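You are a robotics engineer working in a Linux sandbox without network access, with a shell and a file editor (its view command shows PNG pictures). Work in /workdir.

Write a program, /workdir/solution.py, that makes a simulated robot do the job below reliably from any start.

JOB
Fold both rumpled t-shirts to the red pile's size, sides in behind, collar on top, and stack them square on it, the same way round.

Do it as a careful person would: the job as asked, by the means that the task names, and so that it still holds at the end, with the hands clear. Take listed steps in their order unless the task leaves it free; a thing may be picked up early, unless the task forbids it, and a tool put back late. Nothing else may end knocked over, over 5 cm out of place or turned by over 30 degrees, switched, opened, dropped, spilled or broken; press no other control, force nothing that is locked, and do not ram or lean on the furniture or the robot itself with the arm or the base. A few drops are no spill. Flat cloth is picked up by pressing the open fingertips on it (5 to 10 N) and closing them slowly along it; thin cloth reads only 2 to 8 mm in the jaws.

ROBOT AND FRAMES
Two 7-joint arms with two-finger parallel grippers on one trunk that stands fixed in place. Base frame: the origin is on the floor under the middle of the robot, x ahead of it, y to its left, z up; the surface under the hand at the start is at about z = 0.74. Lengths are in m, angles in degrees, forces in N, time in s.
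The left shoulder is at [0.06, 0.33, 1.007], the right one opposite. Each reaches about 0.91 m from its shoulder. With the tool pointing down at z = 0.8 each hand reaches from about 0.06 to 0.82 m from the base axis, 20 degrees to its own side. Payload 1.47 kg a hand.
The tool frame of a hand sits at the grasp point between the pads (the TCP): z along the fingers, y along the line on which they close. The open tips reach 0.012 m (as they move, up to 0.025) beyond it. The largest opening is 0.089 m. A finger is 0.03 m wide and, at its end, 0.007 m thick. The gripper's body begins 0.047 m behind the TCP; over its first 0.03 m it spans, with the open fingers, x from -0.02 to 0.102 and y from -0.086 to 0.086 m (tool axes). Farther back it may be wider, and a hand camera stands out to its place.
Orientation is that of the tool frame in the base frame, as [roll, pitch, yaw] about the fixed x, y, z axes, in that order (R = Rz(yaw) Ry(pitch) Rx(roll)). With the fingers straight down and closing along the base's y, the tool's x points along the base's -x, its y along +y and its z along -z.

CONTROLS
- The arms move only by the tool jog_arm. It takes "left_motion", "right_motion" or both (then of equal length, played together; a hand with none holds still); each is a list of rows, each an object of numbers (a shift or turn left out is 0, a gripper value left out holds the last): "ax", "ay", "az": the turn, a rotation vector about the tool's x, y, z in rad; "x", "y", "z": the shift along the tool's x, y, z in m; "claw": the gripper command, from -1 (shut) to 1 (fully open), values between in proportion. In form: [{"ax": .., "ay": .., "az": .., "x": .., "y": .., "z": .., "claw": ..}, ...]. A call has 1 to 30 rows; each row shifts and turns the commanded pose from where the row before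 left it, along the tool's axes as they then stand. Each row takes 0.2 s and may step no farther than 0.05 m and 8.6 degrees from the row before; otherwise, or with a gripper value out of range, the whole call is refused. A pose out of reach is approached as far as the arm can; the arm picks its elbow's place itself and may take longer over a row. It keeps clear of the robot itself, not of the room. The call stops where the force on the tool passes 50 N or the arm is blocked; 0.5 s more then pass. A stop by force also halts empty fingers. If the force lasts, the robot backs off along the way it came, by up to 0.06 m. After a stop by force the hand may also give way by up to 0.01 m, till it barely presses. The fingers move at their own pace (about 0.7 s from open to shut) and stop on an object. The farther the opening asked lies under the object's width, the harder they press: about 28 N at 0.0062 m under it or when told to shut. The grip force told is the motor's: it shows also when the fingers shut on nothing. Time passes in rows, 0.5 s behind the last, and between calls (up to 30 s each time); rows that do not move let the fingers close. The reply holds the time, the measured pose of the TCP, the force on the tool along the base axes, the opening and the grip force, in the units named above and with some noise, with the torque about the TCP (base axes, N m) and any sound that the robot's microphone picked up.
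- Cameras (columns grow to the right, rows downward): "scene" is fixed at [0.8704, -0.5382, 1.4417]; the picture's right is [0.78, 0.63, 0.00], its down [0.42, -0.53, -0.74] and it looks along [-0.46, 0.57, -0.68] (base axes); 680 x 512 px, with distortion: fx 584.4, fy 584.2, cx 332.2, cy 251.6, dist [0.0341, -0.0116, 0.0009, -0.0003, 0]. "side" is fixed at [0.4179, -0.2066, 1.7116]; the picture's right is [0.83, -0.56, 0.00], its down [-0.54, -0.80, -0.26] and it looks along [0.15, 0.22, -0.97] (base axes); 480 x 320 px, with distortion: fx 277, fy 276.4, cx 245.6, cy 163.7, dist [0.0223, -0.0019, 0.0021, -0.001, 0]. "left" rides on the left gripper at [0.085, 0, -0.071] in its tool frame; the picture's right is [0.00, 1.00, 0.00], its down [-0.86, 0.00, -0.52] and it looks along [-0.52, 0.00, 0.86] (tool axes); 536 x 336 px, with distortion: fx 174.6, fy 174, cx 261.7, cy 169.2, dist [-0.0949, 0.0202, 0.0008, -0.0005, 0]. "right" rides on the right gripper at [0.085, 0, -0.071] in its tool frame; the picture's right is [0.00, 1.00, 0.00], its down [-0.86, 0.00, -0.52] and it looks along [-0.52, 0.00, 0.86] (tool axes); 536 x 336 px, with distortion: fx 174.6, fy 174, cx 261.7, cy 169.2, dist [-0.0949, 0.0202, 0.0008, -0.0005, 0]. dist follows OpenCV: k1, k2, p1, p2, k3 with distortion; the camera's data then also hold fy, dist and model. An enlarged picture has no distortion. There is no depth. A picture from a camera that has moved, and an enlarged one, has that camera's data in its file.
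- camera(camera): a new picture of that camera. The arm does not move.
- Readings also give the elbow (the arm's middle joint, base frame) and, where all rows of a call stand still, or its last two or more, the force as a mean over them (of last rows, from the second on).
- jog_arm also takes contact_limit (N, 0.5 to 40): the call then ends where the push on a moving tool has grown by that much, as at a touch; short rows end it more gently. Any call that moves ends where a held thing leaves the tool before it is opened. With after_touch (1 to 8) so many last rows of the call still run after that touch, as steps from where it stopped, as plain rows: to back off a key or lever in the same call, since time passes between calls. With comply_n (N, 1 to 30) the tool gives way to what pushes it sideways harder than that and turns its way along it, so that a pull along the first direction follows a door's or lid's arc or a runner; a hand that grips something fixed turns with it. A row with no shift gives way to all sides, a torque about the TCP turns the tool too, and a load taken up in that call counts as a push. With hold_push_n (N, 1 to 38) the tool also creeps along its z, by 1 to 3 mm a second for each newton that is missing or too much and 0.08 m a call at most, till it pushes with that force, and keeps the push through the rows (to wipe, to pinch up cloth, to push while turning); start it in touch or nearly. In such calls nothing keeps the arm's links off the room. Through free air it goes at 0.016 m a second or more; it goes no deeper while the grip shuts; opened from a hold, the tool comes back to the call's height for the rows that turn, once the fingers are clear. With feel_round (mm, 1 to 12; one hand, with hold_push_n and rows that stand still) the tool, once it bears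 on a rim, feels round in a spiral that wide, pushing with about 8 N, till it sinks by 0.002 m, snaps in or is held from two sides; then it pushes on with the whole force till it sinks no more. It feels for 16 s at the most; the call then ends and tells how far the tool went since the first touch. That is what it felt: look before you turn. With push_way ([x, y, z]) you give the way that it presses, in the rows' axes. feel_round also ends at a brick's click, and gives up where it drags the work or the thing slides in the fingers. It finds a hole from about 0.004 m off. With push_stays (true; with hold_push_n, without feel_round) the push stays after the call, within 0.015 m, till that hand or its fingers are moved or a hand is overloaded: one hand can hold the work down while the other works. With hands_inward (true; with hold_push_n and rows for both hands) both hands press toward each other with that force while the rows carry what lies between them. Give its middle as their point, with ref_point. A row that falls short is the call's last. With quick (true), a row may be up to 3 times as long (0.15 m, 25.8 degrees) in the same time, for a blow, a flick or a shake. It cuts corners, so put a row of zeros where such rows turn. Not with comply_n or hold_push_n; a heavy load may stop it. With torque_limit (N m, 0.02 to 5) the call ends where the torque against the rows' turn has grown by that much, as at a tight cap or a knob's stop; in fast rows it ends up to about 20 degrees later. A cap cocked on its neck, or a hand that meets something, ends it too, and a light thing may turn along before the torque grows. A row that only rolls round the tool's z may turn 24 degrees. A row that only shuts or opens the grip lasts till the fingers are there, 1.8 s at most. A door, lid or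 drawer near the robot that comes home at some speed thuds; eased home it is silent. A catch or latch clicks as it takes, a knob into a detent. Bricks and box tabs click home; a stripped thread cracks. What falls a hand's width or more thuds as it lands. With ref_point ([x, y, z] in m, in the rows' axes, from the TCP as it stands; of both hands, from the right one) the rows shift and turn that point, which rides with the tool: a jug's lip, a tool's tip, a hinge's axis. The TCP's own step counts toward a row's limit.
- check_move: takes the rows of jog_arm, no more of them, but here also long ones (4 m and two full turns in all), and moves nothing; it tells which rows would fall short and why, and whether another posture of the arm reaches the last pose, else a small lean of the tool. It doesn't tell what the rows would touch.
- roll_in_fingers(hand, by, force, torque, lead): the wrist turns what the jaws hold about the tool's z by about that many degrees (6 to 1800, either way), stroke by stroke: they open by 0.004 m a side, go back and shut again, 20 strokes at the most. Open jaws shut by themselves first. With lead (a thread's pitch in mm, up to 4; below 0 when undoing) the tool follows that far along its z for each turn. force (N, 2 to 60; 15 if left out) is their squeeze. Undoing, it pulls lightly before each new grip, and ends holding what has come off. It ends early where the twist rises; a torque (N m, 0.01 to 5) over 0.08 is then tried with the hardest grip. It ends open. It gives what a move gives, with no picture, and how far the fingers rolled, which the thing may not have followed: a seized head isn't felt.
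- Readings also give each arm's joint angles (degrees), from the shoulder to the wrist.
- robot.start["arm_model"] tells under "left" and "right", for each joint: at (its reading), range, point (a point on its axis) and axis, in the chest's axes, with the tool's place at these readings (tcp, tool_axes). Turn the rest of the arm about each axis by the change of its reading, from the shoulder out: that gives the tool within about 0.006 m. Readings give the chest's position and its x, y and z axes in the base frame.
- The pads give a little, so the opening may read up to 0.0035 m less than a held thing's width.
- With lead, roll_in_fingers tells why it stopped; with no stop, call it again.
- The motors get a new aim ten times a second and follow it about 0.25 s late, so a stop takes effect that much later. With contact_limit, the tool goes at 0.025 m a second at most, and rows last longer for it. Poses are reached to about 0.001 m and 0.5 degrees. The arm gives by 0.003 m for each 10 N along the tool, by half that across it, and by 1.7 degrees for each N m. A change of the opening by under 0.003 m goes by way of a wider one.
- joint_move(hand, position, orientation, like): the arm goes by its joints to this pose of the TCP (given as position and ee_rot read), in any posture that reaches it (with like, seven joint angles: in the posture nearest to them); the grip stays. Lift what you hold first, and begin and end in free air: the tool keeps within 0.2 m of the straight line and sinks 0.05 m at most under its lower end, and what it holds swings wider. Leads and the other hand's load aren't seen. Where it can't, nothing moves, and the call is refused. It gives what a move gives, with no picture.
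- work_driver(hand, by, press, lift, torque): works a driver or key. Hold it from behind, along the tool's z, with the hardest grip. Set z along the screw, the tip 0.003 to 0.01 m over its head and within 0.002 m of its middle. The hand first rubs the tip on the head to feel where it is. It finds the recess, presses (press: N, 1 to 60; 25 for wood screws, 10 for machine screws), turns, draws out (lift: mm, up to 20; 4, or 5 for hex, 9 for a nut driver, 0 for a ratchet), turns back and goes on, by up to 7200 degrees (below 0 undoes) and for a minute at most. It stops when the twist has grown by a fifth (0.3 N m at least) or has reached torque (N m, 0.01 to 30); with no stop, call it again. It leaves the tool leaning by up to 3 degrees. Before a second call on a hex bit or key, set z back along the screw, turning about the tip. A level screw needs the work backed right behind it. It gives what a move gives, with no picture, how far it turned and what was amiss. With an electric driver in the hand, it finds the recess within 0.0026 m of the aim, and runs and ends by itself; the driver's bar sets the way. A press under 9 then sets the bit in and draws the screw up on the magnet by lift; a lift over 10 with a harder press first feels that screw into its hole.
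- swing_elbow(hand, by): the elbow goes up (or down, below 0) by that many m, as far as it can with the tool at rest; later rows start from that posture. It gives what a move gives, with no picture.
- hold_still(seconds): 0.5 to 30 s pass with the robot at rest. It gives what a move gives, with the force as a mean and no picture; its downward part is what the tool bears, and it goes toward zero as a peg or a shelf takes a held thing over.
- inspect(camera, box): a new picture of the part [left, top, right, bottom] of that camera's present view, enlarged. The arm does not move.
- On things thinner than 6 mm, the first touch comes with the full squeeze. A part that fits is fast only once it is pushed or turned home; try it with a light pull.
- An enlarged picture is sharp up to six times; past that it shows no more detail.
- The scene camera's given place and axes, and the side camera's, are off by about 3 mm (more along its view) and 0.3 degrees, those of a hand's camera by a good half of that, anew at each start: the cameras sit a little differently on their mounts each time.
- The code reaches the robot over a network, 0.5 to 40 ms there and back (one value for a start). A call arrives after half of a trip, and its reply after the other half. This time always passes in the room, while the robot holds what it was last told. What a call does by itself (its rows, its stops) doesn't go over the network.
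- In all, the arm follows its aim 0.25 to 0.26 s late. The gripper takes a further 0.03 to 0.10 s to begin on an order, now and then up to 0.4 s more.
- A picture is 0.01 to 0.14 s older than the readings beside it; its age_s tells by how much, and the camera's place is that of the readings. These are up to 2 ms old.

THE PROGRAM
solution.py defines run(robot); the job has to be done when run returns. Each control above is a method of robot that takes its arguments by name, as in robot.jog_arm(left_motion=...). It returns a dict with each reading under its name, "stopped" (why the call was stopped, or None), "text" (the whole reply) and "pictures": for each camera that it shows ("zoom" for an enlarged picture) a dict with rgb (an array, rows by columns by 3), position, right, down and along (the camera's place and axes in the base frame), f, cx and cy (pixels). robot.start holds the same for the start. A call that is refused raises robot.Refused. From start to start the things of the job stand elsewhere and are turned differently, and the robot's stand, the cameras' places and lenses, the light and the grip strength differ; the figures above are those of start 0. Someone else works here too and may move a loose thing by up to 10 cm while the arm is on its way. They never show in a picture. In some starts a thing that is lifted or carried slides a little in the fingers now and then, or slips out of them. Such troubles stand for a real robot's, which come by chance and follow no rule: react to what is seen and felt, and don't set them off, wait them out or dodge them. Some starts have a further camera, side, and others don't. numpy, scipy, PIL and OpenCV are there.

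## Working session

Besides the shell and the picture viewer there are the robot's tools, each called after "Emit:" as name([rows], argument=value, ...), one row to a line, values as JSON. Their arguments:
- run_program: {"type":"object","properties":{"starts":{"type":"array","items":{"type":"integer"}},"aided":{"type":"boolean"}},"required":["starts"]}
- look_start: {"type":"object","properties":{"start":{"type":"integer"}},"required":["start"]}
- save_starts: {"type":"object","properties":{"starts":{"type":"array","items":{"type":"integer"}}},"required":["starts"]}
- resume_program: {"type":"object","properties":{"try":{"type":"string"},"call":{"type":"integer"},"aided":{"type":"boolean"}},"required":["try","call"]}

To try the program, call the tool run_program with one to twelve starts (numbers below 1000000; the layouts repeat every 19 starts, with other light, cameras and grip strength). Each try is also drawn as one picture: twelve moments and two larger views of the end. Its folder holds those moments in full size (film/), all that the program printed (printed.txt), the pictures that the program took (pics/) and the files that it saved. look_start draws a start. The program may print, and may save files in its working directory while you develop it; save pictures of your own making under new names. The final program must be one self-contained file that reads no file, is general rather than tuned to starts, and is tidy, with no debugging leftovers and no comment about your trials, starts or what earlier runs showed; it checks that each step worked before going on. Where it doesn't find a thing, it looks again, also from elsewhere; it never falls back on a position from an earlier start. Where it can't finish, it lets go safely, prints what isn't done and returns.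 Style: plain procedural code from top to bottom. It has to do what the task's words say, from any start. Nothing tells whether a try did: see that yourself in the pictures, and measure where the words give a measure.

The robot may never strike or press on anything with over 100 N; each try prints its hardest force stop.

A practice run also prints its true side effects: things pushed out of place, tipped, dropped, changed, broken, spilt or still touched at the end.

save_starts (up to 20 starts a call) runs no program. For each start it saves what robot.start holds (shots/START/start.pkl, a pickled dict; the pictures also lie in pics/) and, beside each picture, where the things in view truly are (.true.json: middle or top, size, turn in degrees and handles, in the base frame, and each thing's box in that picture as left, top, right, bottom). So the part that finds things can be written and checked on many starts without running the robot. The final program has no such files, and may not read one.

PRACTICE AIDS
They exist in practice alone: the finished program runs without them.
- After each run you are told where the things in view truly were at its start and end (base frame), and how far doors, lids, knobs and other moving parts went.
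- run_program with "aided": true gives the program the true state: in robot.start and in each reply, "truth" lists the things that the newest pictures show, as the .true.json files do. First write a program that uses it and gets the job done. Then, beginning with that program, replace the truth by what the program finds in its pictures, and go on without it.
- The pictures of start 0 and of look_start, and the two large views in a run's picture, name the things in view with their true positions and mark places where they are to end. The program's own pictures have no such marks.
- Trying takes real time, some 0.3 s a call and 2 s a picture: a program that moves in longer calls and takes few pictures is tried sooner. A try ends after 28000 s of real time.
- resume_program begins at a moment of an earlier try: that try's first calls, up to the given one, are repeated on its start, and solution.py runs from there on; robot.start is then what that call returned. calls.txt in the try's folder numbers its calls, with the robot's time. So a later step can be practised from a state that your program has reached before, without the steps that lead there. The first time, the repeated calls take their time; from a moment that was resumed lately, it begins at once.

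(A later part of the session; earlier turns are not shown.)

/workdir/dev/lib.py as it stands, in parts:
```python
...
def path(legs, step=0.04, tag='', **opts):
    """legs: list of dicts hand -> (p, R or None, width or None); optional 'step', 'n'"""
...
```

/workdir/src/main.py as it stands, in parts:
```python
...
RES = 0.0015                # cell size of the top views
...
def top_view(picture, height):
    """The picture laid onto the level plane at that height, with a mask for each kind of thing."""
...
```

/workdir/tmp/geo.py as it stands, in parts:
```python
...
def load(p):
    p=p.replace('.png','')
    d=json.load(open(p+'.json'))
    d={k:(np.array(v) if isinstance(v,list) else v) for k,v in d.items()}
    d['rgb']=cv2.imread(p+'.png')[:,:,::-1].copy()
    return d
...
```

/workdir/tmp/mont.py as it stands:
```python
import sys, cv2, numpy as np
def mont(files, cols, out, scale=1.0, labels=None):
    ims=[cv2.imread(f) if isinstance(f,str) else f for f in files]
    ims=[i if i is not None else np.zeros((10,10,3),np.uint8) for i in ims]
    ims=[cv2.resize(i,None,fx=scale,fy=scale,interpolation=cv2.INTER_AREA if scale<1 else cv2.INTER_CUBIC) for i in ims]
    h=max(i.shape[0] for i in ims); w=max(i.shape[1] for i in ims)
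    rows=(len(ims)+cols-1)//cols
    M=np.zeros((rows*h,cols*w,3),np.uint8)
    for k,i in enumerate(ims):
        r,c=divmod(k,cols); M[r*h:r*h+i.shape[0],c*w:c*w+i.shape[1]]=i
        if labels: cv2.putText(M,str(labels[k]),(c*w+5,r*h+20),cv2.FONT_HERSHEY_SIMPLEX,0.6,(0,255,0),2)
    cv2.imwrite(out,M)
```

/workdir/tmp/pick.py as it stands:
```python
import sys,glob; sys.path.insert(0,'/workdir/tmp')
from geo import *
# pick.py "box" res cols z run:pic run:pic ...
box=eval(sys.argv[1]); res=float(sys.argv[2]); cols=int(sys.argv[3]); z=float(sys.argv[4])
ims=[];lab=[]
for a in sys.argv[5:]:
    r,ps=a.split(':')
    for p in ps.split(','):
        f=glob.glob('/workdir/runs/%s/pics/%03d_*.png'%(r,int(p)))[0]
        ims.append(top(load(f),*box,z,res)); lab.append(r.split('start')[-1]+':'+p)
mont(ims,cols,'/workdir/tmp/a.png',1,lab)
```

View /workdir/tmp/a.png

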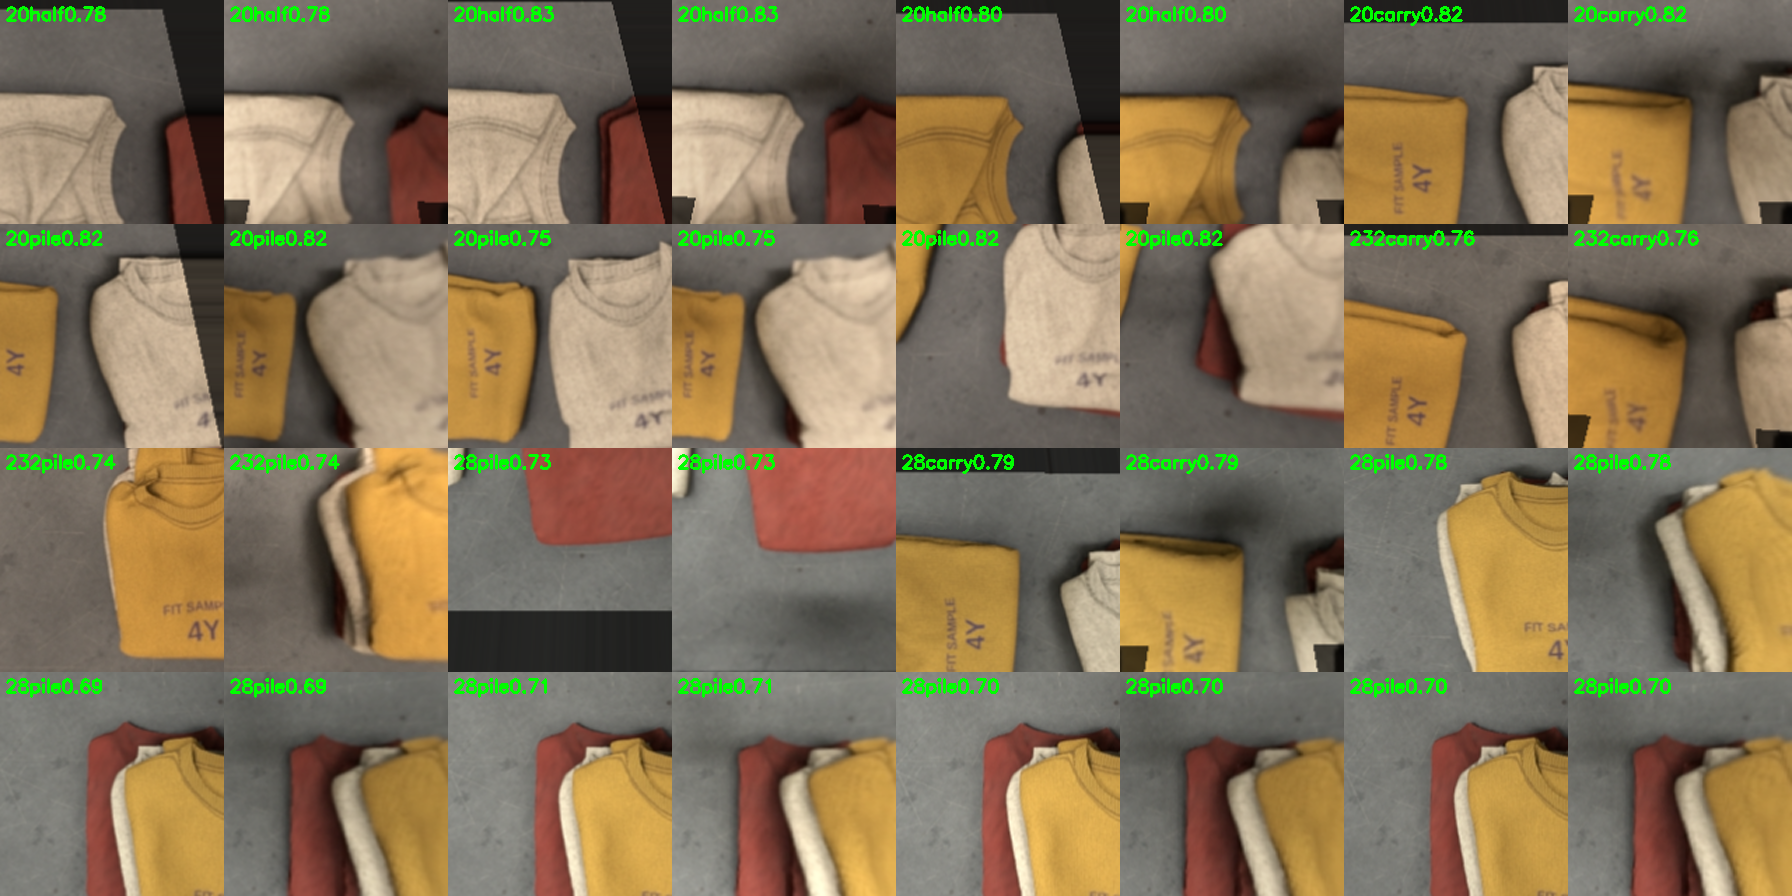

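```bash
cd /workdir && cat > tmp/t6.py <<'E'
import pickle,sys,numpy as np,cv2
D=pickle.load(open('/workdir/tmp/hover.pkl','rb')); RES=0.0015
def crop(im,w,d=(0,0)):
    n=round(w/RES); c=140; return im[c-n+d[0]:c+n+d[0],c-n+d[1]:c+n+d[1]]
def feats(v,kinds):
    m=np.max([v[k] for k in kinds],0).astype('f4')
    m=cv2.morphologyEx(m,cv2.MORPH_CLOSE,np.ones((5,5)))
    L=v['light']; hp=L-cv2.GaussianBlur(L,(0,0),6)
    return {'mask':m,'hp':hp,'light':L}
for r,k,a,b,s,m in D:
    kinds=['red','cream','yellow'] if k=='pile' else [max(('cream','yellow'),key=lambda q:crop(a[q],0.03).mean())]
    A,B=feats(a,kinds),feats(b,kinds); out=''
    for key in ('mask','hp'):
        seen=(crop(b['seen'],0.07)>0.99).astype('f4')
        M=np.nan_to_num(cv2.matchTemplate(crop(A[key],0.115),crop(B[key],0.07),cv2.TM_CCOEFF_NORMED,mask=seen)); n=M.shape[0]//2
        sh=(n-np.indices(M.shape).reshape(2,-1).T)*RES; best=np.argmax(M.ravel()-np.linalg.norm(sh,axis=1))
        out+=' | %s %6.1f %6.1f best %.2f zero %.2f'%(key,*sh[best]*1e3,M.flat[best],M[n,n])
    print(r,k,'[%s]'%' '.join('%.0f'%(1e3*float(x)) for x in s.split()),m,out)
E
python3 tmp/t6.py | sort -k2,2 -s | awk '{printf "%s\n",$0}'
```

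```text
20 carry [2 -2] 0.89  | mask    1.5    0.0 best 0.99 zero 0.98 | hp    3.0   -1.5 best 0.73 zero 0.62
20 carry [-3 0] 0.82  | mask    1.5   -1.5 best 0.98 zero 0.98 | hp    0.0    0.0 best 0.64 zero 0.64
232 carry [-2 0] 0.85  | mask    0.0    1.5 best 1.00 zero 0.99 | hp    1.5    0.0 best 0.82 zero 0.78
232 carry [-3 3] 0.76  | mask    3.0    1.5 best 0.99 zero 0.97 | hp    1.5    3.0 best 0.69 zero 0.62
28 carry [0 0] 0.86  | mask    0.0    1.5 best 0.97 zero 0.96 | hp    1.5    1.5 best 0.57 zero 0.54
28 carry [-10 0] 0.79  | mask    1.5    0.0 best 0.99 zero 0.98 | hp  -12.0    0.0 best 0.59 zero 0.30
31 carry [-12 2] 0.82  | mask    0.0    1.5 best 0.99 zero 0.97 | hp    3.0    0.0 best 0.74 zero 0.67
32 carry [0 0] 0.85  | mask    1.5    1.5 best 0.99 zero 0.98 | hp    1.5    0.0 best 0.77 zero 0.72
32 carry [-6 3] 0.72  | mask    3.0    1.5 best 0.99 zero 0.97 | hp    0.0    4.5 best 0.52 zero 0.42
76 carry [-30 8] 0.76  | mask   -7.5    4.5 best 0.98 zero 0.91 | hp   -6.0    4.5 best 0.63 zero 0.22
20 half [-3 -24] 0.78  | mask   -1.5   -4.5 best 0.98 zero 0.95 | hp   -3.0   -1.5 best 0.50 zero 0.42
20 half [0 -3] 0.83  | mask    0.0   -4.5 best 0.98 zero 0.95 | hp   -1.5   -3.0 best 0.62 zero 0.52
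20 half [-2 -3] 0.80  | mask    0.0   -4.5 best 0.99 zero 0.96 | hp   -1.5   -3.0 best 0.78 zero 0.62
232 half [0 -2] 0.88  | mask    0.0   -1.5 best 0.99 zero 0.98 | hp    0.0   -1.5 best 0.84 zero 0.82
232 half [-2 -2] 0.84  | mask    1.5   -1.5 best 0.98 zero 0.98 | hp    0.0    0.0 best 0.70 zero 0.70
28 half [-2 -3] 0.91  | mask    0.0   -3.0 best 0.99 zero 0.98 | hp   -1.5   -1.5 best 0.84 zero 0.80
28 half [-2 -2] 0.84  | mask    1.5   -1.5 best 0.99 zero 0.98 | hp   -1.5    0.0 best 0.79 zero 0.75
31 half [-2 4] 0.88  | mask    0.0   -1.5 best 0.99 zero 0.98 | hp    0.0    6.0 best 0.66 zero 0.41
32 half [-2 -3] 0.90  | mask    0.0   -3.0 best 0.99 zero 0.97 | hp    0.0   -3.0 best 0.87 zero 0.79
32 half [-2 0] 0.84  | mask    1.5   -3.0 best 0.99 zero 0.97 | hp    0.0    0.0 best 0.75 zero 0.75
36 half [-2 -2] 0.90  | mask   -1.5   -1.5 best 0.99 zero 0.98 | hp   -1.5   -1.5 best 0.80 zero 0.77
76 half [-4 0] 0.89  | mask   -4.5   -1.5 best 0.98 zero 0.95 | hp   -4.5   -1.5 best 0.82 zero 0.51
20 hang [2 -3] 0.94  | mask    3.0   -1.5 best 0.99 zero 0.97 | hp    0.0   -3.0 best 0.84 zero 0.80
20 hang [-4 -20] 0.90  | mask   -6.0  -19.5 best 0.95 zero 0.83 | hp   -4.5  -21.0 best 0.55 zero 0.37
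20 hang [-2 -3] 0.97  | mask   -3.0   -4.5 best 0.99 zero 0.95 | hp    0.0   -3.0 best 0.91 zero 0.65
20 hang [2 0] 0.95  | mask    3.0    0.0 best 0.99 zero 0.97 | hp    1.5    0.0 best 0.90 zero 0.87
20 hang [3 -4] 0.89  | mask   -1.5   -3.0 best 0.95 zero 0.93 | hp   30.0   -3.0 best 0.52 zero 0.30
232 hang [-2 -2] 0.91  | mask   -1.5   -1.5 best 0.99 zero 0.98 | hp   -4.5   -1.5 best 0.84 zero 0.53
232 hang [-9 -14] 0.93  | mask   -9.0  -13.5 best 0.95 zero 0.88 | hp  -10.5  -16.5 best 0.58 zero 0.34
232 hang [0 -3] 0.98  | mask    0.0   -3.0 best 0.99 zero 0.95 | hp    1.5   -3.0 best 0.92 zero 0.61
232 hang [4 2] 0.94  | mask    4.5    1.5 best 0.99 zero 0.93 | hp    4.5    3.0 best 0.90 zero 0.57
232 hang [2 -4] 0.90  | mask   -4.5   -3.0 best 0.94 zero 0.91 | hp    3.0   -1.5 best 0.56 zero 0.48
28 hang [-2 -3] 0.94  | mask    0.0    0.0 best 0.01 zero 0.01 | hp   -1.5   -3.0 best 0.90 zero 0.78
28 hang [-6 -18] 0.92  | mask   -7.5  -21.0 best 0.94 zero 0.84 | hp   -9.0  -21.0 best 0.52 zero 0.40
28 hang [-22 -15] 0.95  | mask   -1.5   -4.5 best 0.99 zero 0.94 | hp    0.0   -4.5 best 0.89 zero 0.48
28 hang [8 0] 0.97  | mask    4.5   -1.5 best 0.99 zero 0.96 | hp    6.0    0.0 best 0.88 zero 0.24
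28 hang [-6 -3] 0.91  | mask   -3.0   -1.5 best 0.93 zero 0.92 | hp   -7.5    0.0 best 0.52 zero 0.21
31 hang [3 -2] 0.97  | mask    3.0   -1.5 best 0.99 zero 0.95 | hp    3.0    0.0 best 0.89 zero 0.69
31 hang [-10 -18] 0.92  | mask  -10.5  -18.0 best 0.95 zero 0.85 | hp  -10.5  -19.5 best 0.58 zero 0.26
31 hang [0 -2] 0.98  | mask    0.0   -1.5 best 0.99 zero 0.99 | hp    1.5   -1.5 best 0.91 zero 0.84
32 hang [4 -2] 0.93  | mask    4.5    0.0 best 0.99 zero 0.93 | hp    3.0    1.5 best 0.78 zero 0.50
32 hang [-8 -18] 0.91  | mask   -7.5  -18.0 best 0.95 zero 0.83 | hp   -7.5  -18.0 best 0.58 zero 0.18
32 hang [0 3] 0.98  | mask    0.0    3.0 best 0.99 zero 0.96 | hp    1.5    3.0 best 0.93 zero 0.73
32 hang [-3 -2] 0.94  | mask   -4.5    0.0 best 0.99 zero 0.94 | hp   -3.0    0.0 best 0.88 zero 0.83
32 hang [2 -3] 0.91  | mask   -1.5   -1.5 best 0.95 zero 0.94 | hp    3.0    0.0 best 0.59 zero 0.54
36 hang [0 -3] 0.94  | mask    3.0   -1.5 best 0.97 zero 0.93 | hp    0.0   -3.0 best 0.88 zero 0.86
36 hang [-4 -18] 0.91  | mask   -6.0  -19.5 best 0.96 zero 0.84 | hp   -4.5  -19.5 best 0.53 zero 0.45
36 hang [-3 -4] 0.94  | mask    0.0   -3.0 best 0.99 zero 0.97 | hp    1.5   -3.0 best 0.94 zero 0.66
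37 hang [8 -4] 0.93  | mask   16.5    1.5 best 0.92 zero 0.78 | hp    7.5    1.5 best 0.85 zero 0.18
37 hang [-10 -27] 0.89  | mask   -9.0  -25.5 best 0.92 zero 0.80 | hp   -4.5   -1.5 best 0.48 zero 0.23
37 hang [9 -3] 0.87  | mask   10.5   -4.5 best 0.95 zero 0.85 | hp    7.5   -3.0 best 0.79 zero 0.22
37 hang [0 15] 0.88  | mask    3.0   16.5 best 0.96 zero 0.85 | hp    4.5   19.5 best 0.53 zero 0.02
37 hang [2 -2] 0.95  | mask    3.0   -1.5 best 0.99 zero 0.97 | hp    1.5   -1.5 best 0.83 zero 0.70
76 hang [-2 0] 0.96  | mask   -1.5    1.5 best 0.99 zero 0.96 | hp   -3.0    1.5 best 0.84 zero 0.67
76 hang [-10 -16] 0.93  | mask  -10.5  -16.5 best 0.96 zero 0.83 | hp  -10.5  -18.0 best 0.59 zero -0.05
76 hang [-3 3] 0.97  | mask   -6.0    1.5 best 0.99 zero 0.95 | hp   -3.0    3.0 best 0.85 zero 0.34
20 pile [-2 -2] 0.98  | mask   -1.5   -3.0 best 1.00 zero 0.96 | hp   -4.5   -3.0 best 0.97 zero 0.65
20 pile [3 -2] 0.84  | mask    0.0    0.0 best 0.93 zero 0.93 | hp   31.5    6.0 best 0.40 zero 0.29
20 pile [-3 0] 0.98  | mask    0.0   -1.5 best 1.00 zero 0.99 | hp  -12.0    1.5 best 0.91 zero 0.83
20 pile [2 0] 0.97  | mask   -6.0    0.0 best 0.99 zero 0.93 | hp    6.0    0.0 best 0.65 zero 0.18
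20 pile [0 3] 0.82  | mask   -4.5   -3.0 best 0.79 zero 0.75 | hp   -4.5    6.0 best 0.48 zero 0.28
20 pile [-6 15] 0.75  | mask   -7.5   15.0 best 0.80 zero 0.50 | hp   -4.5   13.5 best 0.50 zero -0.08
20 pile [0 -3] 0.82  | mask    7.5   21.0 best 0.89 zero 0.75 | hp    3.0   -9.0 best 0.39 zero 0.07
232 pile [-2 -3] 0.98  | mask   -1.5   -4.5 best 0.99 zero 0.95 | hp   -4.5   -3.0 best 0.97 zero 0.71
232 pile [3 -4] 0.84  | mask    0.0    3.0 best 0.94 zero 0.93 | hp    7.5    3.0 best 0.41 zero 0.38
232 pile [14 -2] 0.87  | mask    1.5   22.5 best 0.96 zero 0.70 | hp   16.5   -4.5 best 0.41 zero 0.17
232 pile [0 0] 0.99  | mask    0.0   -1.5 best 1.00 zero 0.99 | hp    0.0    0.0 best 0.94 zero 0.94
232 pile [8 9] 0.74  | mask    0.0    0.0 best 0.93 zero 0.93 | hp   22.5    1.5 best 0.50 zero 0.34
28 pile [-3 -2] 0.98  | mask   -4.5   -4.5 best 1.00 zero 0.94 | hp   -9.0   -3.0 best 0.94 zero 0.68
28 pile [-4 2] 0.73  | mask   -7.5    1.5 best 0.99 zero 0.91 | hp   -6.0    0.0 best 0.77 zero 0.48
28 pile [-2 -3] 0.85  | mask   -1.5   -6.0 best 0.97 zero 0.93 | hp   -1.5   -4.5 best 0.58 zero 0.38
28 pile [0 0] 0.99  | mask    0.0    0.0 best 1.00 zero 1.00 | hp   -3.0    0.0 best 0.95 zero 0.94
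28 pile [0 4] 0.78  | mask    0.0   -1.5 best 0.96 zero 0.96 | hp    3.0   -6.0 best 0.44 zero 0.22
28 pile [-6 10] 0.69  | mask  -15.0   21.0 best 0.96 zero 0.61 | hp   -1.5   -3.0 best 0.41 zero 0.30
28 pile [-6 10] 0.71  | mask  -13.5   21.0 best 0.95 zero 0.62 | hp   -1.5   -3.0 best 0.43 zero 0.32
28 pile [-6 10] 0.70  | mask  -13.5   21.0 best 0.94 zero 0.59 | hp   -3.0   -3.0 best 0.40 zero 0.30
28 pile [-6 10] 0.70  | mask  -13.5   21.0 best 0.95 zero 0.60 | hp   -1.5   -3.0 best 0.42 zero 0.32
31 pile [0 -3] 0.97  | mask    0.0   -4.5 best 0.99 zero 0.93 | hp    0.0   -4.5 best 0.96 zero 0.50
31 pile [0 0] 0.66  | mask   -1.5    0.0 best 0.84 zero 0.83 | hp   -3.0    3.0 best 0.55 zero 0.44
32 pile [2 -4] 0.98  | mask   -1.5   -7.5 best 0.98 zero 0.90 | hp    0.0   -6.0 best 0.95 zero 0.27
32 pile [4 -4] 0.88  | mask    6.0   -4.5 best 0.96 zero 0.92 | hp   19.5   -1.5 best 0.68 zero 0.25
32 pile [2 -4] 0.98  | mask    3.0   -6.0 best 1.00 zero 0.93 | hp    3.0   -4.5 best 0.84 zero 0.53
32 pile [2 6] 0.78  | mask    6.0   -6.0 best 0.96 zero 0.91 | hp   15.0   -3.0 best 0.56 zero 0.11
76 pile [-2 0] 0.98  | mask   -1.5   -1.5 best 1.00 zero 0.98 | hp   -1.5   -1.5 best 0.94 zero 0.93
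76 pile [9 0] 0.75  | mask   16.5   -1.5 best 0.97 zero 0.81 | hp   13.5    0.0 best 0.66 zero -0.07
76 pile [-3 4] 0.48  | mask   -1.5    6.0 best 0.97 zero 0.88 | hp   -3.0    4.5 best 0.76 zero 0.42
20 side [0 -3] 0.96  | mask    1.5   -4.5 best 0.99 zero 0.95 | hp    0.0   -4.5 best 0.91 zero 0.67
20 side [0 -3] 0.96  | mask    1.5   -6.0 best 0.99 zero 0.93 | hp    0.0   -4.5 best 0.92 zero 0.67
232 side [3 -3] 0.95  | mask    3.0   -3.0 best 0.98 zero 0.94 | hp    3.0   -4.5 best 0.91 zero 0.59
232 side [2 -2] 0.93  | mask    3.0   -4.5 best 0.99 zero 0.93 | hp    3.0   -3.0 best 0.92 zero 0.70
28 side [0 -4] 0.96  | mask    1.5   -6.0 best 0.98 zero 0.92 | hp    0.0   -4.5 best 0.93 zero 0.63
28 side [0 -4] 0.97  | mask    0.0   -6.0 best 1.00 zero 0.92 | hp    0.0   -4.5 best 0.94 zero 0.61
31 side [3 0] 0.95  | mask    3.0   -1.5 best 0.98 zero 0.94 | hp    3.0   -1.5 best 0.91 zero 0.64
32 side [3 2] 0.95  | mask    3.0    1.5 best 0.98 zero 0.96 | hp    3.0    1.5 best 0.90 zero 0.68
32 side [3 3] 0.95  | mask    3.0    1.5 best 0.99 zero 0.95 | hp    3.0    3.0 best 0.91 zero 0.69
36 side [2 -3] 0.97  | mask    1.5   -3.0 best 0.98 zero 0.95 | hp    1.5   -3.0 best 0.86 zero 0.74
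37 side [0 0] 0.94  | mask    1.5    0.0 best 0.97 zero 0.96 | hp    1.5    0.0 best 0.86 zero 0.81
76 side [-4 3] 0.97  | mask   -3.0    1.5 best 0.98 zero 0.93 | hp   -3.0    1.5 best 0.94 zero 0.60
```

```bash
cd /workdir && python3 - <<'E'
import sys,glob; sys.path.insert(0,'tmp'); sys.path.insert(0,'src')
from geo import load
import main as S, numpy as np, cv2
fs=[f for f in sorted(glob.glob('runs/015_start28/pics/*.png'))[4:] if 'zoom' not in f and 'scene' not in f and load(f)['position'][2]<1.15]
print(fs[:2])
v=S.top_view(load(fs[0]),0.006)
plain=v['seen']&~(v['red']|v['basket']|v['yellow']); around=plain&(S.GX>0.4)&(S.GY<0.4)
print(np.percentile(v['warmth'][around],[5,20,40,60,80,95]))
w=np.clip((v['warmth']-3)*60,0,255).astype('u1')
a=np.hstack([(v['rgb'][...,::-1]*v['seen'][...,None]).astype('u1')[::-1,::-1],cv2.cvtColor((w*v['seen'])[::-1,::-1].copy(),cv2.COLOR_GRAY2BGR)])
b=cv2.cvtColor((v['cream']*255).astype('u1')[::-1,::-1].copy(),cv2.COLOR_GRAY2BGR); c=cv2.resize(cv2.imread(fs[0]),b.shape[1::-1])
cv2.imwrite('tmp/a.png',cv2.resize(np.vstack([a,np.hstack([b,c])]),None,fx=0.6,fy=0.6))
E
```

```text
['runs/015_start28/pics/027_left.png', 'runs/015_start28/pics/033_right.png']
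[5.08042943 5.4157114  5.86353302 5.91717768 6.00311327 6.04756021]
```

View /workdir/tmp/a.png

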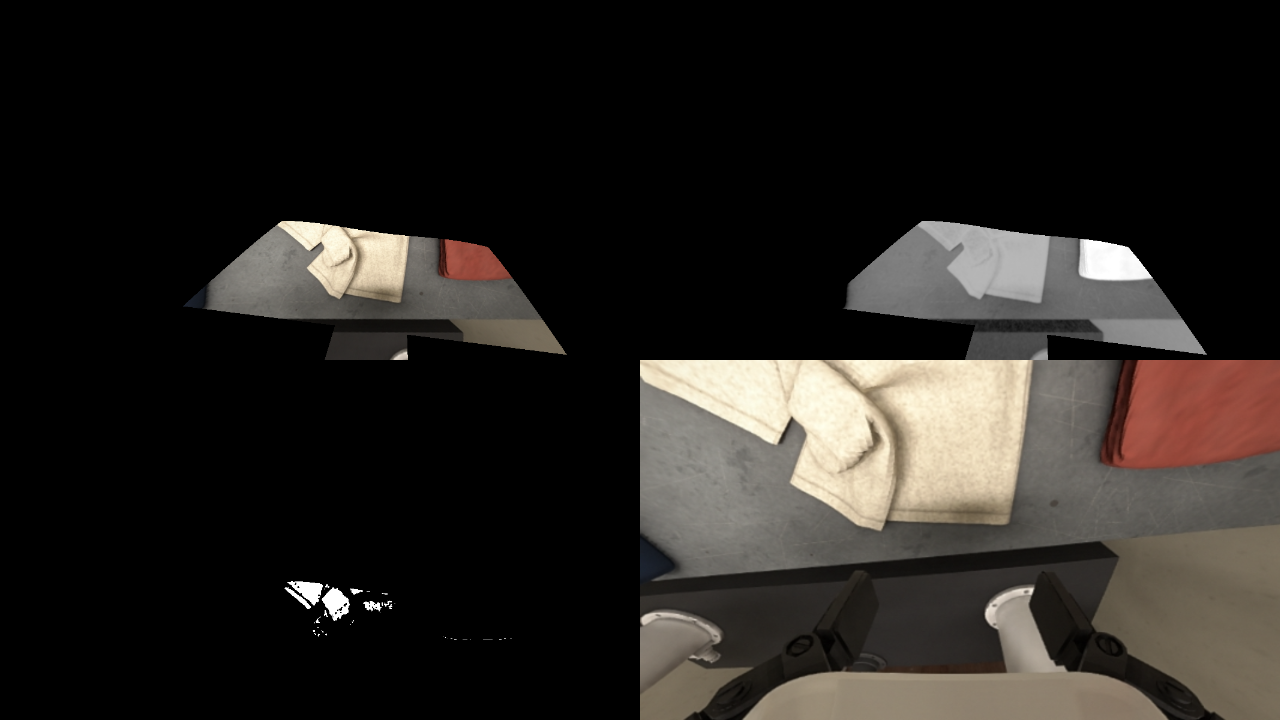

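```bash
cd /workdir && python3 - <<'E'
import re
def show(r,a,b):
    t=open(f'runs/015_start{r}/log.txt').read()
    ent=re.split(r'\n(?=\S)',t)
    print('=====',r)
    for i,x in list(enumerate(ent))[a:b]:
        if x.startswith(('camera','inspect')): continue
        print(i,'\n'.join(l[:200] for l in x.split('\n') if 'stops so far' not in l))
show('36',44,52)
E
grep -h "hang cream" runs/015*/printed.txt | head -20; cat tmp/kin.py | head -40; python3 - <<'E'
import pickle
s=pickle.load(open('/workdir/shots/0/start.pkl','rb'))
import pprint; pprint.pprint(s['arm_model']['right'],width=200)
E
```

```text
===== 36
44 joint_move right t=70.2 real=96
    l [0.5, 0.28, 0.29, -45.0, -0.141, -0.0] F=[-0.1, -1.0, -0.2] w=0.0888 q=[11, -7, -4, 110, 0, 77, -38]
    r [0.5, -0.313, 0.454, 0.1, 0.0, -0.1] F=[0.3, 0.3, -0.6] w=0.0884 q=[-12, 1, 14, 74, 0, 106, 2]
47 joint_move right t=73.1 real=102
    l [0.5, 0.28, 0.29, -45.0, -0.141, -0.0] F=[-0.7, 0.4, -0.5] w=0.0888 q=[11, -7, -4, 110, 0, 77, -38]
    r [0.381, -0.669, 0.291, 0.1, 0.0, -0.1] F=[-0.3, -0.3, 0.3] w=0.0887 q=[-35, -3, -12, 106, -1, 77, -46]
48 jog_arm 19 t=77.5 real=108
    l [0.265, -0.372, 0.134, -33.292, 9.226, -8.18] F=[-0.9, 0.3, -0.6] w=0.0888 q=[65, 52, 21, 56, -26, 66, 53]
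    r [0.38, -0.669, 0.29, 0.1, 0.0, -0.1] F=[0.2, -0.8, -0.4] w=0.0887 q=[-35, -3, -12, 106, -1, 77, -46]
    ! left hand out of reach, approached as far as the arm can: row 19 (row 19: the arm would meet the other arm; short by 0.02 m and 0.0 degrees)
50 jog_arm 6 t=79.9 real=119
    l [0.254, -0.391, 0.002, -32.856, 8.583, -6.249] F=[-0.3, -0.7, 3.0] w=0.0451 q=[65, 70, 30, 46, -40, 63, 58]
    r [0.38, -0.669, 0.29, 0.1, 0.0, -0.1] F=[0.1, 0.9, -0.1] w=0.0881 q=[-35, -3, -12, 105, -1, 77, -46]
51 jog_arm 1 t=81.1 real=140
    l [0.258, -0.392, 0.003, -32.576, 8.76, -6.535] F=[0.7, 0.5, 3.5] w=0.0043 q=[65, 71, 30, 46, -39, 62, 58]
    r [0.38, -0.669, 0.29, 0.1, 0.0, -0.1] F=[1.1, 0.7, 0.0] w=0.0881 q=[-35, -3, -12, 105, -1, 77, -46]
  hang cream [ 0.333 -0.278] [ 0.622 -0.261] False
  hang cream [0.608 0.055] [ 0.627 -0.333] False
  hang cream [ 0.396 -0.281] [ 0.674 -0.365] False
  hang cream [0.616 0.024] [ 0.627 -0.363] False
  hang cream [ 0.27 -0.24] [ 0.559 -0.276] False
  hang cream [0.619 0.105] [ 0.635 -0.285] False
  hang cream [ 0.406 -0.262] [ 0.692 -0.317] False
  hang cream [0.614 0.055] [ 0.628 -0.332] False
  hang cream [ 0.391 -0.388] [ 0.679 -0.379] False
  hang cream [0.584 0.022] [ 0.627 -0.363] False
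  hang cream [ 0.258 -0.39 ] [ 0.548 -0.38 ] False
  hang cream [ 0.257 -0.39 ] [ 0.548 -0.38 ] False
  hang cream [ 0.258 -0.39 ] [ 0.548 -0.381] False
  hang cream [ 0.257 -0.39 ] [ 0.548 -0.379] False
  hang cream [0.592 0.048] [ 0.627 -0.341] False
  hang cream [ 0.333 -0.353] [ 0.625 -0.364] False
  hang cream [ 0.356 -0.216] [ 0.584 -0.427] False
  hang cream [ 0.555 -0.016] [ 0.56  -0.425] False
  hang cream [ 0.463 -0.327] [ 0.755 -0.347] False
  hang cream [0.632 0.012] [ 0.66  -0.377] False
import numpy as np, pickle
from scipy.spatial.transform import Rotation as Rot
from scipy.optimize import least_squares
S=pickle.load(open('/workdir/shots/4/start.pkl','rb'))
CH=np.array(S['chest position'])
def rotm(a,t):
    K=np.array([[0,-a[2],a[1]],[a[2],0,-a[0]],[-a[1],a[0],0]]); return np.eye(3)+np.sin(t)*K+(1-np.cos(t))*K@K
def fk(h,q,pts=False):
    m=S['arm_model'][h]; R=np.eye(3); t=np.zeros(3); P=[];A=[]
    for i in range(7):
        a=np.array(m['axis'][i]); a=a/np.linalg.norm(a); p=np.array(m['point'][i])
        P.append(R@p+t+CH); A.append(R@a)
        Ri=rotm(a,np.radians(q[i]-m['at'][i])); t=t+R@(p-Ri@p); R=R@Ri
    out=R@np.array(m['tcp'])+t+CH, R@np.array(m['tool_axes']).T
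    return out+(np.array(P),np.array(A)) if pts else out
def ik(h,p,R,q0):
    m=S['arm_model'][h]; lo,hi=np.array(m['range']).T; q=np.array(q0,float)
    for it in range(100):
        a,B,P,A=fk(h,q,True)
        e=np.r_[p-a,0.3*Rot.from_matrix(R@B.T).as_rotvec()]
        if np.linalg.norm(e)<3e-4: break
        J=np.vstack([np.cross(A,a-P).T,0.3*A.T])
        dq=J.T@np.linalg.solve(J@J.T+1e-3*np.eye(6),e)
        q=np.clip(q+np.degrees(dq)*min(1,0.3/np.abs(dq).max()),lo,hi)
    return q,np.linalg.norm(e)
if __name__=='__main__':
    for h in ['left','right']:
        a,B,P,A=fk(h,np.zeros(7),True); print(h,a.round(3),B.round(2)); print(P.round(3)); print(A.round(2))
    for z in [0.76,1.0,1.2]:
      for lean in [0,15,30,45,60]:
        r=0.5; q=[0,0,0,90,0,90,0]
        while True:
            R=(Rot.from_euler('z',180,degrees=True)*Rot.from_euler('y',180+lean,degrees=True)).as_matrix()
            q,e=ik('right',np.array([0.06+r,-0.33,z]),R,q)
            if e>2e-3: break
            r+=0.01; ql=q
        print(z,lean,R[:,2].round(2),round(r-0.01,2),ql.round())
{'at': [60.92, -10.6, -31.49, 119.87, -5.9, 69.3, -148.03],
 'axis': [[0.0, 0.0, 1.0], [-0.8739, 0.4861, 0.0], [-0.0895, -0.1608, 0.9829], [-0.4956, 0.8632, 0.0961], [0.7937, 0.4951, -0.3534], [-0.5292, 0.8485, 0.0], [0.0, 0.0, -1.0]],
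 'point': [[0.06, -0.33, 0.0], [0.06, -0.33, 0.0], [0.0338, -0.3771, 0.288], [0.0791, -0.352, 0.2962], [0.3783, -0.1748, 0.2473], [0.3783, -0.1748, 0.2473], [0.4428, -0.1346, 0.1503]],
 'range': [[-175.0, 175.0], [-116.0, 118.0], [-175.0, 175.0], [-3.0, 181.0], [-175.0, 175.0], [-95.0, 178.0], [-175.0, 175.0]],
 'slides': [False, False, False, False, False, False, False],
 'tcp': [0.4428, -0.1346, 0.0005],
 'tool_axes': [[-1.0, 0.0002, 0.0], [0.0002, 1.0, 0.0], [0.0, 0.0, -1.0]]}
```

```bash
cd /workdir && python3 - <<'E'
import re
def show(r,a,b):
    t=open(f'runs/015_start{r}/log.txt').read()
    ent=re.split(r'\n(?=\S)',t)
    print('=====',r)
    for i,x in list(enumerate(ent))[a:b]:
        if x.startswith(('camera','inspect')): continue
        print(i,'\n'.join(l[:200] for l in x.split('\n') if 'stops so far' not in l))
show('232',85,93); show('232',191,196)
E
sed -n 1,40p tmp/t4.py; python3 - <<'E'
import sys,glob; sys.path.insert(0,'tmp'); sys.path.insert(0,'/workdir/tmp')
from geo import *
fs=['/workdir/runs/015_start232/pics/%s.png'%k for k in ('111_scene','116_zoom','226_scene','231_zoom')]
fs=[f if glob.glob(f) else None for f in fs]; print(fs, sorted(glob.glob('/workdir/runs/015_start232/pics/*scene.png')))
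E
```

```text
===== 232
85 jog_arm 1 t=147.2 real=940
    l [0.412, -0.163, 0.003, -0.3, 24.1, -0.126] F=[1.2, -0.6, 3.5] w=0.0060 q=[58, 35, 2, 107, -43, 33, 94]
    r [0.566, -0.172, 0.007, 0.103, 0.599, 0.501] F=[-1.7, 2.9, 12.4] w=0.0095 q=[2, 28, 16, 115, -12, 38, 26]
86 jog_arm 19 t=151.8 real=991
    l [0.599, -0.256, 0.254, -86.116, 13.652, -24.632] F=[-0.8, -1.0, -1.0] w=0.0054 q=[35, 51, 23, 46, -13, 58, -36]
    r [0.607, -0.41, 0.252, -86.084, 14.345, 4.022] F=[-0.4, 0.6, 0.9] w=0.0066 q=[-8, 3, -2, 109, 8, 54, 71]
87 jog_arm 20 t=156.4 real=1034
    l [0.42, -0.048, 0.252, -60.2, 0.223, 0.013] F=[0.1, -0.3, 0.1] w=0.0890 q=[35, 9, 12, 98, -2, 73, -12]
    r [0.479, -0.436, 0.252, -60.2, 0.087, 0.05] F=[-0.7, -0.8, 0.3] w=0.0889 q=[-16, -9, 1, 118, 0, 70, 46]
88 joint_move left t=157.7 real=1035
    l [0.499, 0.281, 0.29, -45.001, 0.141, -0.424] F=[-0.5, 0.2, 0.0] w=0.0890 q=[13, -8, -7, 111, 0, 77, -38]
    r [0.479, -0.435, 0.252, -60.2, -0.0, -0.0] F=[0.5, 0.3, -0.5] w=0.0889 q=[-16, -9, 2, 118, 0, 70, 46]
89 joint_move right t=159.5 real=1037
    l [0.5, 0.28, 0.29, -45.1, 0.071, -0.071] F=[-0.3, -0.2, 0.0] w=0.0890 q=[13, -7, -6, 110, -1, 77, -38]
    r [0.5, -0.339, 0.455, 0.012, 6.8, 0.2] F=[-0.3, -0.2, -0.3] w=0.0889 q=[-7, -7, 5, 84, 1, 96, -2]
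92 joint_move right t=162.4 real=1041
    l [0.5, 0.28, 0.29, -45.1, 0.071, -0.071] F=[-0.5, 0.4, -0.3] w=0.0890 q=[13, -7, -6, 110, -1, 77, -38]
    r [0.482, -0.198, 0.22, 93.8, 1.332, -20.056] F=[-0.3, -0.2, -0.1] w=0.0889 q=[9, 0, 18, 114, -19, 75, -60]
===== 232
193 joint_move right t=321.2 real=2027
    l [0.5, 0.28, 0.29, -45.0, -0.0, -0.0] F=[0.3, 1.0, -0.4] w=0.0890 q=[15, -7, -8, 110, -1, 77, -38]
    r [0.472, -0.215, 0.22, 92.882, 0.91, -19.98] F=[-0.1, 0.1, 0.1] w=0.0889 q=[16, -3, 10, 117, -18, 75, -60]
195 jog_arm 4 t=322.7 real=2031
    l [0.5, 0.28, 0.29, -45.0, -0.0, -0.0] F=[-0.3, -0.3, 0.3] w=0.0890 q=[15, -7, -8, 110, -1, 77, -38]
    r [0.475, -0.214, 0.087, 92.782, 0.875, -19.981] F=[0.0, 0.5, 1.0] w=0.0889 q=[15, 8, 10, 127, -24, 55, -52]
import sys,glob,time; sys.path.insert(0,'/workdir/tmp'); sys.path.insert(0,'/workdir')
from geo import load, mont
from solution import *
def draw(view,box,marks,ring=None,scale=1.0):
    im=view['rgb'][:,:,::-1].astype('u1').copy()
    px=lambda p:(int(round((p[1]-GY[0,0])/RES)),int(round((p[0]-GX[0,0])/RES)))
    if ring is not None:
        for p in ring[::2]: im[px(p)[1],px(p)[0]]=(0,255,0)
    for p,c in marks: cv2.circle(im,px(p),3,c,-1)
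    a,b=px((box[0],box[2])),px((box[1],box[3]))
    return cv2.resize(im[max(a[1],0):b[1],max(a[0],0):b[0]][::-1,::-1],None,fx=scale,fy=scale,interpolation=cv2.INTER_AREA)
if __name__=='__main__':
  ims=[];lab=[]
  rs=sorted(glob.glob('/workdir/runs/01[12]_*'),key=lambda s:int(s.split('start')[-1]))
  for name,k in [('cream',0),('yellow',1)]:
    for r in rs:
        t=time.time()
        view=top_view(load(sorted(glob.glob(r+'/pics/*zoom.png'))[k]),0.006)
        ring=outline(view,(name,),SHIRTS[name]); H=rumpled_holds(view,ring); m=middle(ring)
        ims.append(draw(view,(m[0]-.23,m[0]+.23,m[1]-.21,m[1]+.21),[(H[0],(0,0,255)),(H[1],(255,0,0))],ring,0.62)); lab.append(r.split('start')[-1])
        hem=H[0]; inb=sample(view['basket'], hem, unit(0), unit(90), (-0.05, 0.05), (-0.03, 0.03)).mean()
        sp=[pinch_spot(h,p,0,(heading(H[1]-H[0])+90)%180-90) for h,p in zip(HANDS,H)]
        s=''
        if k==0:
            pic=load(r+'/pics/004_right.png'); v=top_view(pic,0.05); s='edge %.3f basket %.3f cream %s'%(table_edge(pic),outline(v,('basket','yellow'),(0.55,0.25))[:,1].min(),np.round(middle(outline(top_view(pic,0.006),('cream',),SHIRTS['cream'])),2))
        print(lab[-1],np.round(sp[0],2),np.round(sp[1],2),'%.2f'%inb,s,'%.2f'%(time.time()-t))
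  mont(ims,11,'/workdir/tmp/a.png',1,lab)
  for r in sorted(glob.glob('/workdir/runs/014*')):
    view=top_view(load(sorted(glob.glob(r+'/pics/*zoom.png'))[0]),0.006); print(r[-5:],end=''); laid_parts(view,outline(view,('cream',),(0.55,-0.2)))
['/workdir/runs/015_start232/pics/111_scene.png', '/workdir/runs/015_start232/pics/116_zoom.png', '/workdir/runs/015_start232/pics/226_scene.png', '/workdir/runs/015_start232/pics/231_zoom.png'] ['/workdir/runs/015_start232/pics/000_scene.png', '/workdir/runs/015_start232/pics/035_scene.png', '/workdir/runs/015_start232/pics/053_scene.png', '/workdir/runs/015_start232/pics/111_scene.png', '/workdir/runs/015_start232/pics/171_scene.png', '/workdir/runs/015_start232/pics/226_scene.png']
```

```bash
cd /workdir && python3 tmp/t4.py 2>&1 | cut -c1-170 | head -48; python3 tmp/pick.py "(0.33,0.66,-0.52,-0.18)" 0.0009 4 0.80 015_start232:116,231 015_start20:124 015_start32:123,231 ; cp tmp/a.png tmp/b.png; python3 - <<'E'
import sys,glob; sys.path.insert(0,'/workdir/tmp')
from geo import *
a=cv2.imread('/workdir/tmp/b.png')
s=np.hstack([cv2.imread('/workdir/runs/015_start232/pics/%s.png'%k) for k in ('111_scene','226_scene')])
s=cv2.resize(s,(a.shape[1],int(s.shape[0]*a.shape[1]/s.shape[1])))
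cv2.imwrite('/workdir/tmp/a.png',np.vstack([a,s]))
E
```

```text
0 [  0.46  -0.33   0.   -23.58  14.66  -6.4 ] [ 0.75 -0.35  0.   -3.58  0.   -0.  ] 0.00 edge 0.393 basket 0.051 cream [ 0.61 -0.26] 0.85
1 [ 0.33 -0.28  0.    3.99  0.    0.  ] [ 0.62 -0.26  0.    3.99  0.    0.  ] 0.00 edge 0.243 basket 0.216 cream [ 0.47 -0.2 ] 0.63
2 [ 0.25 -0.26  0.   -6.19  0.   -0.  ] [ 0.54 -0.29  0.   -6.19  0.   -0.  ] 0.00 edge 0.193 basket 0.162 cream [ 0.41 -0.21] 0.73
3 [  0.38  -0.35   0.   -18.03  13.31  -4.33] [ 0.67 -0.29  0.   11.97  0.    0.  ] 0.00 edge 0.240 basket 0.112 cream [ 0.51 -0.25] 0.73
4 [  0.4   -0.28   0.   -15.72   0.    -0.  ] [  0.68  -0.36   0.   -15.72   0.    -0.  ] 0.00 edge 0.297 basket 0.112 cream [ 0.56 -0.25] 0.78
5 [ 0.41 -0.33  0.   -6.67 11.92 -1.39] [ 0.7  -0.36  0.   -6.67  0.   -0.  ] 0.00 edge 0.295 basket 0.091 cream [ 0.57 -0.27] 0.84
6 [  0.27  -0.34   0.   -11.98   0.    -0.  ] [  0.55  -0.4    0.   -11.98   0.    -0.  ] 0.00 edge 0.198 basket 0.003 cream [ 0.43 -0.3 ] 0.69
7 [  0.45  -0.35   0.   -22.68  20.3   -8.48] [ 0.74 -0.37  0.   -2.68  0.   -0.  ] 0.00 edge 0.295 basket 0.114 cream [ 0.61 -0.29] 0.67
8 [  0.28  -0.26   0.   -19.85   0.    -0.  ] [  0.55  -0.36   0.   -19.85   0.    -0.  ] 0.00 edge 0.196 basket 0.108 cream [ 0.44 -0.24] 0.68
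9 [ 0.27 -0.24  0.   -5.87  0.   -0.  ] [ 0.56 -0.27  0.   -5.87  0.   -0.  ] 0.00 edge 0.193 basket 0.180 cream [ 0.43 -0.19] 0.63
10 [  0.28  -0.37   0.   -16.08   7.69  -2.22] [ 0.57 -0.37  0.   -1.08  0.   -0.  ] 0.00 edge 0.198 basket 0.055 cream [ 0.43 -0.3 ] 0.70
11 [  0.47  -0.29   0.   -17.19   7.64  -2.36] [  0.75  -0.37   0.   -17.19   0.    -0.  ] 0.00 edge 0.396 basket 0.132 cream [ 0.63 -0.26] 0.68
12 [  0.41  -0.27   0.   -10.35   0.    -0.  ] [  0.69  -0.32   0.   -10.35   0.    -0.  ] 0.00 edge 0.345 basket 0.150 cream [ 0.57 -0.22] 0.69
13 [  0.4   -0.39   0.   -38.34  15.69 -12.41] [ 0.68 -0.38  0.    1.66  0.    0.  ] 0.00 edge 0.298 basket 0.012 cream [ 0.54 -0.31] 0.72
14 [ 0.36 -0.28  0.   -1.87  0.   -0.  ] [ 0.66 -0.29  0.   -1.87  0.   -0.  ] 0.00 edge 0.297 basket 0.091 cream [ 0.52 -0.21] 0.70
15 [ 0.33 -0.33  0.   -8.52  1.98 -0.3 ] [ 0.62 -0.38  0.   -8.52  0.   -0.  ] 0.00 edge 0.195 basket 0.015 cream [ 0.49 -0.28] 0.70
16 [ 0.31 -0.28  0.   -5.64  0.   -0.  ] [ 0.6  -0.31  0.   -5.64  0.   -0.  ] 0.00 edge 0.198 basket 0.195 cream [ 0.47 -0.22] 0.64
17 [  0.26  -0.39   0.   -22.85  11.06  -4.66] [ 0.55 -0.38  0.    2.15  0.    0.  ] 0.00 edge 0.199 basket 0.040 cream [ 0.41 -0.31] 0.62
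18 [  0.34  -0.35   0.   -12.39   9.77  -2.15] [ 0.63 -0.37  0.   -2.39  0.   -0.  ] 0.00 edge 0.199 basket -0.011 cream [ 0.49 -0.29] 0.61
19 [  0.46  -0.33   0.   -23.51  14.67  -6.38] [ 0.75 -0.34  0.   -3.51  0.   -0.  ] 0.00 edge 0.396 basket 0.021 cream [ 0.62 -0.26] 0.64
38 [  0.46  -0.33   0.   -23.56  14.67  -6.4 ] [ 0.75 -0.35  0.   -3.56  0.   -0.  ] 0.00 edge 0.393 basket 0.048 cream [ 0.61 -0.26] 0.61
57 [  0.46  -0.33   0.   -23.67  14.65  -6.42] [ 0.75 -0.35  0.   -3.67  0.   -0.  ] 0.00 edge 0.394 basket 0.049 cream [ 0.62 -0.26] 0.65
0 [0.77 0.13 0.   1.69 8.   0.24] [0.47 0.12 0.   1.69 0.   0.  ] 0.21  0.18
1 [0.62 0.29 0.   2.67 0.   0.  ] [0.31 0.28 0.   2.67 0.   0.  ] 0.28  0.20
2 [  0.6    0.23   0.   -10.74   0.    -0.  ] [  0.3    0.29   0.   -10.74   0.    -0.  ] 0.19  0.20
3 [0.68 0.2  0.   4.96 0.   0.  ] [0.37 0.17 0.   4.96 0.   0.  ] 0.13  0.20
4 [0.7  0.21 0.   5.96 0.   0.  ] [0.39 0.17 0.   5.96 0.   0.  ] 0.09  0.20
5 [ 0.71  0.16  0.   -2.77  0.   -0.  ] [ 0.4   0.17  0.   -2.77  0.   -0.  ] 0.21  0.19
6 [ 0.58  0.1   0.   -5.    0.   -0.  ] [ 0.28  0.12  0.   -5.    0.   -0.  ] 0.24  0.22
7 [0.69 0.2  0.   3.43 0.   0.  ] [0.38 0.18 0.   3.43 0.   0.  ] 0.19  0.20
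8 [ 0.62  0.21  0.   10.77  0.    0.  ] [ 0.32  0.16  0.   10.77  0.    0.  ] 0.15  0.19
9 [ 0.56  0.25  0.   -3.9   0.   -0.  ] [ 0.25  0.27  0.   -3.9   0.   -0.  ] 0.13  0.20
10 [ 0.6   0.19  0.   11.05  0.    0.  ] [ 0.29  0.13  0.   11.05  0.    0.  ] 0.08  0.20
11 [0.77 0.22 0.   3.32 2.   0.12] [0.46 0.2  0.   3.32 0.   0.  ] 0.29  0.19
12 [ 0.78  0.28  0.   12.52  1.95  0.43] [ 0.48  0.21  0.   12.52  0.    0.  ] 0.11  0.19
13 [0.69 0.14 0.   7.91 0.   0.  ] [0.38 0.1  0.   7.91 0.   0.  ] 0.09  0.19
14 [ 0.71  0.16  0.   -1.14  0.   -0.  ] [ 0.4   0.17  0.   -1.14  0.   -0.  ] 0.10  0.19
15 [ 0.58  0.12  0.   -7.89  0.   -0.  ] [ 0.28  0.16  0.   -7.89  0.   -0.  ] 0.09  0.19
16 [0.62 0.3  0.   9.73 0.   0.  ] [0.32 0.25 0.   9.73 0.   0.  ] 0.08  0.19
17 [0.61 0.15 0.   2.06 0.   0.  ] [0.3  0.13 0.   2.06 0.   0.  ] 0.26  0.17
18 [ 0.62  0.17  0.   19.67  0.    0.  ] [ 0.33  0.06  0.   19.67  0.    0.  ] 0.25  0.20
19 [0.77 0.12 0.   2.85 7.99 0.4 ] [0.47 0.11 0.   2.85 0.   0.  ] 0.22  0.20
38 [0.78 0.12 0.   1.35 8.   0.19] [0.47 0.12 0.   1.35 0.   0.  ] 0.18  0.19
57 [0.78 0.12 0.   1.18 8.   0.16] [0.47 0.12 0.   1.18 0.   0.  ] 0.09  0.21
rt118   laid: turn -0.0 length 0.445 width 0.225 near 0.415 hem 0.008 tips [[0.05, 0.015], [0.135, 0.0]] cuff [0.252 0.105] print 0.0000 0.0000 neat True
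rt137   laid: turn -0.0 length 0.430 width 0.226 near 0.411 hem 0.007 tips [[0.072, 0.0], [0.155, 0.006]] cuff [0.287 0.143] print 0.0009 0.0000 neat True
rt156   laid: turn 1.9 length 0.446 width 0.275 near 0.411 hem -0.004 tips [[0.075, 0.0], [0.185, 0.001]] cuff [0.328 0.096] print 0.0000 0.0000 neat False
rt175   laid: turn -0.7 length 0.460 width 0.236 near 0.417 hem 0.013 tips [[0.087, 0.0], [0.157, 0.017]] cuff [0.24  0.063] print 0.0000 0.0000 neat False
```

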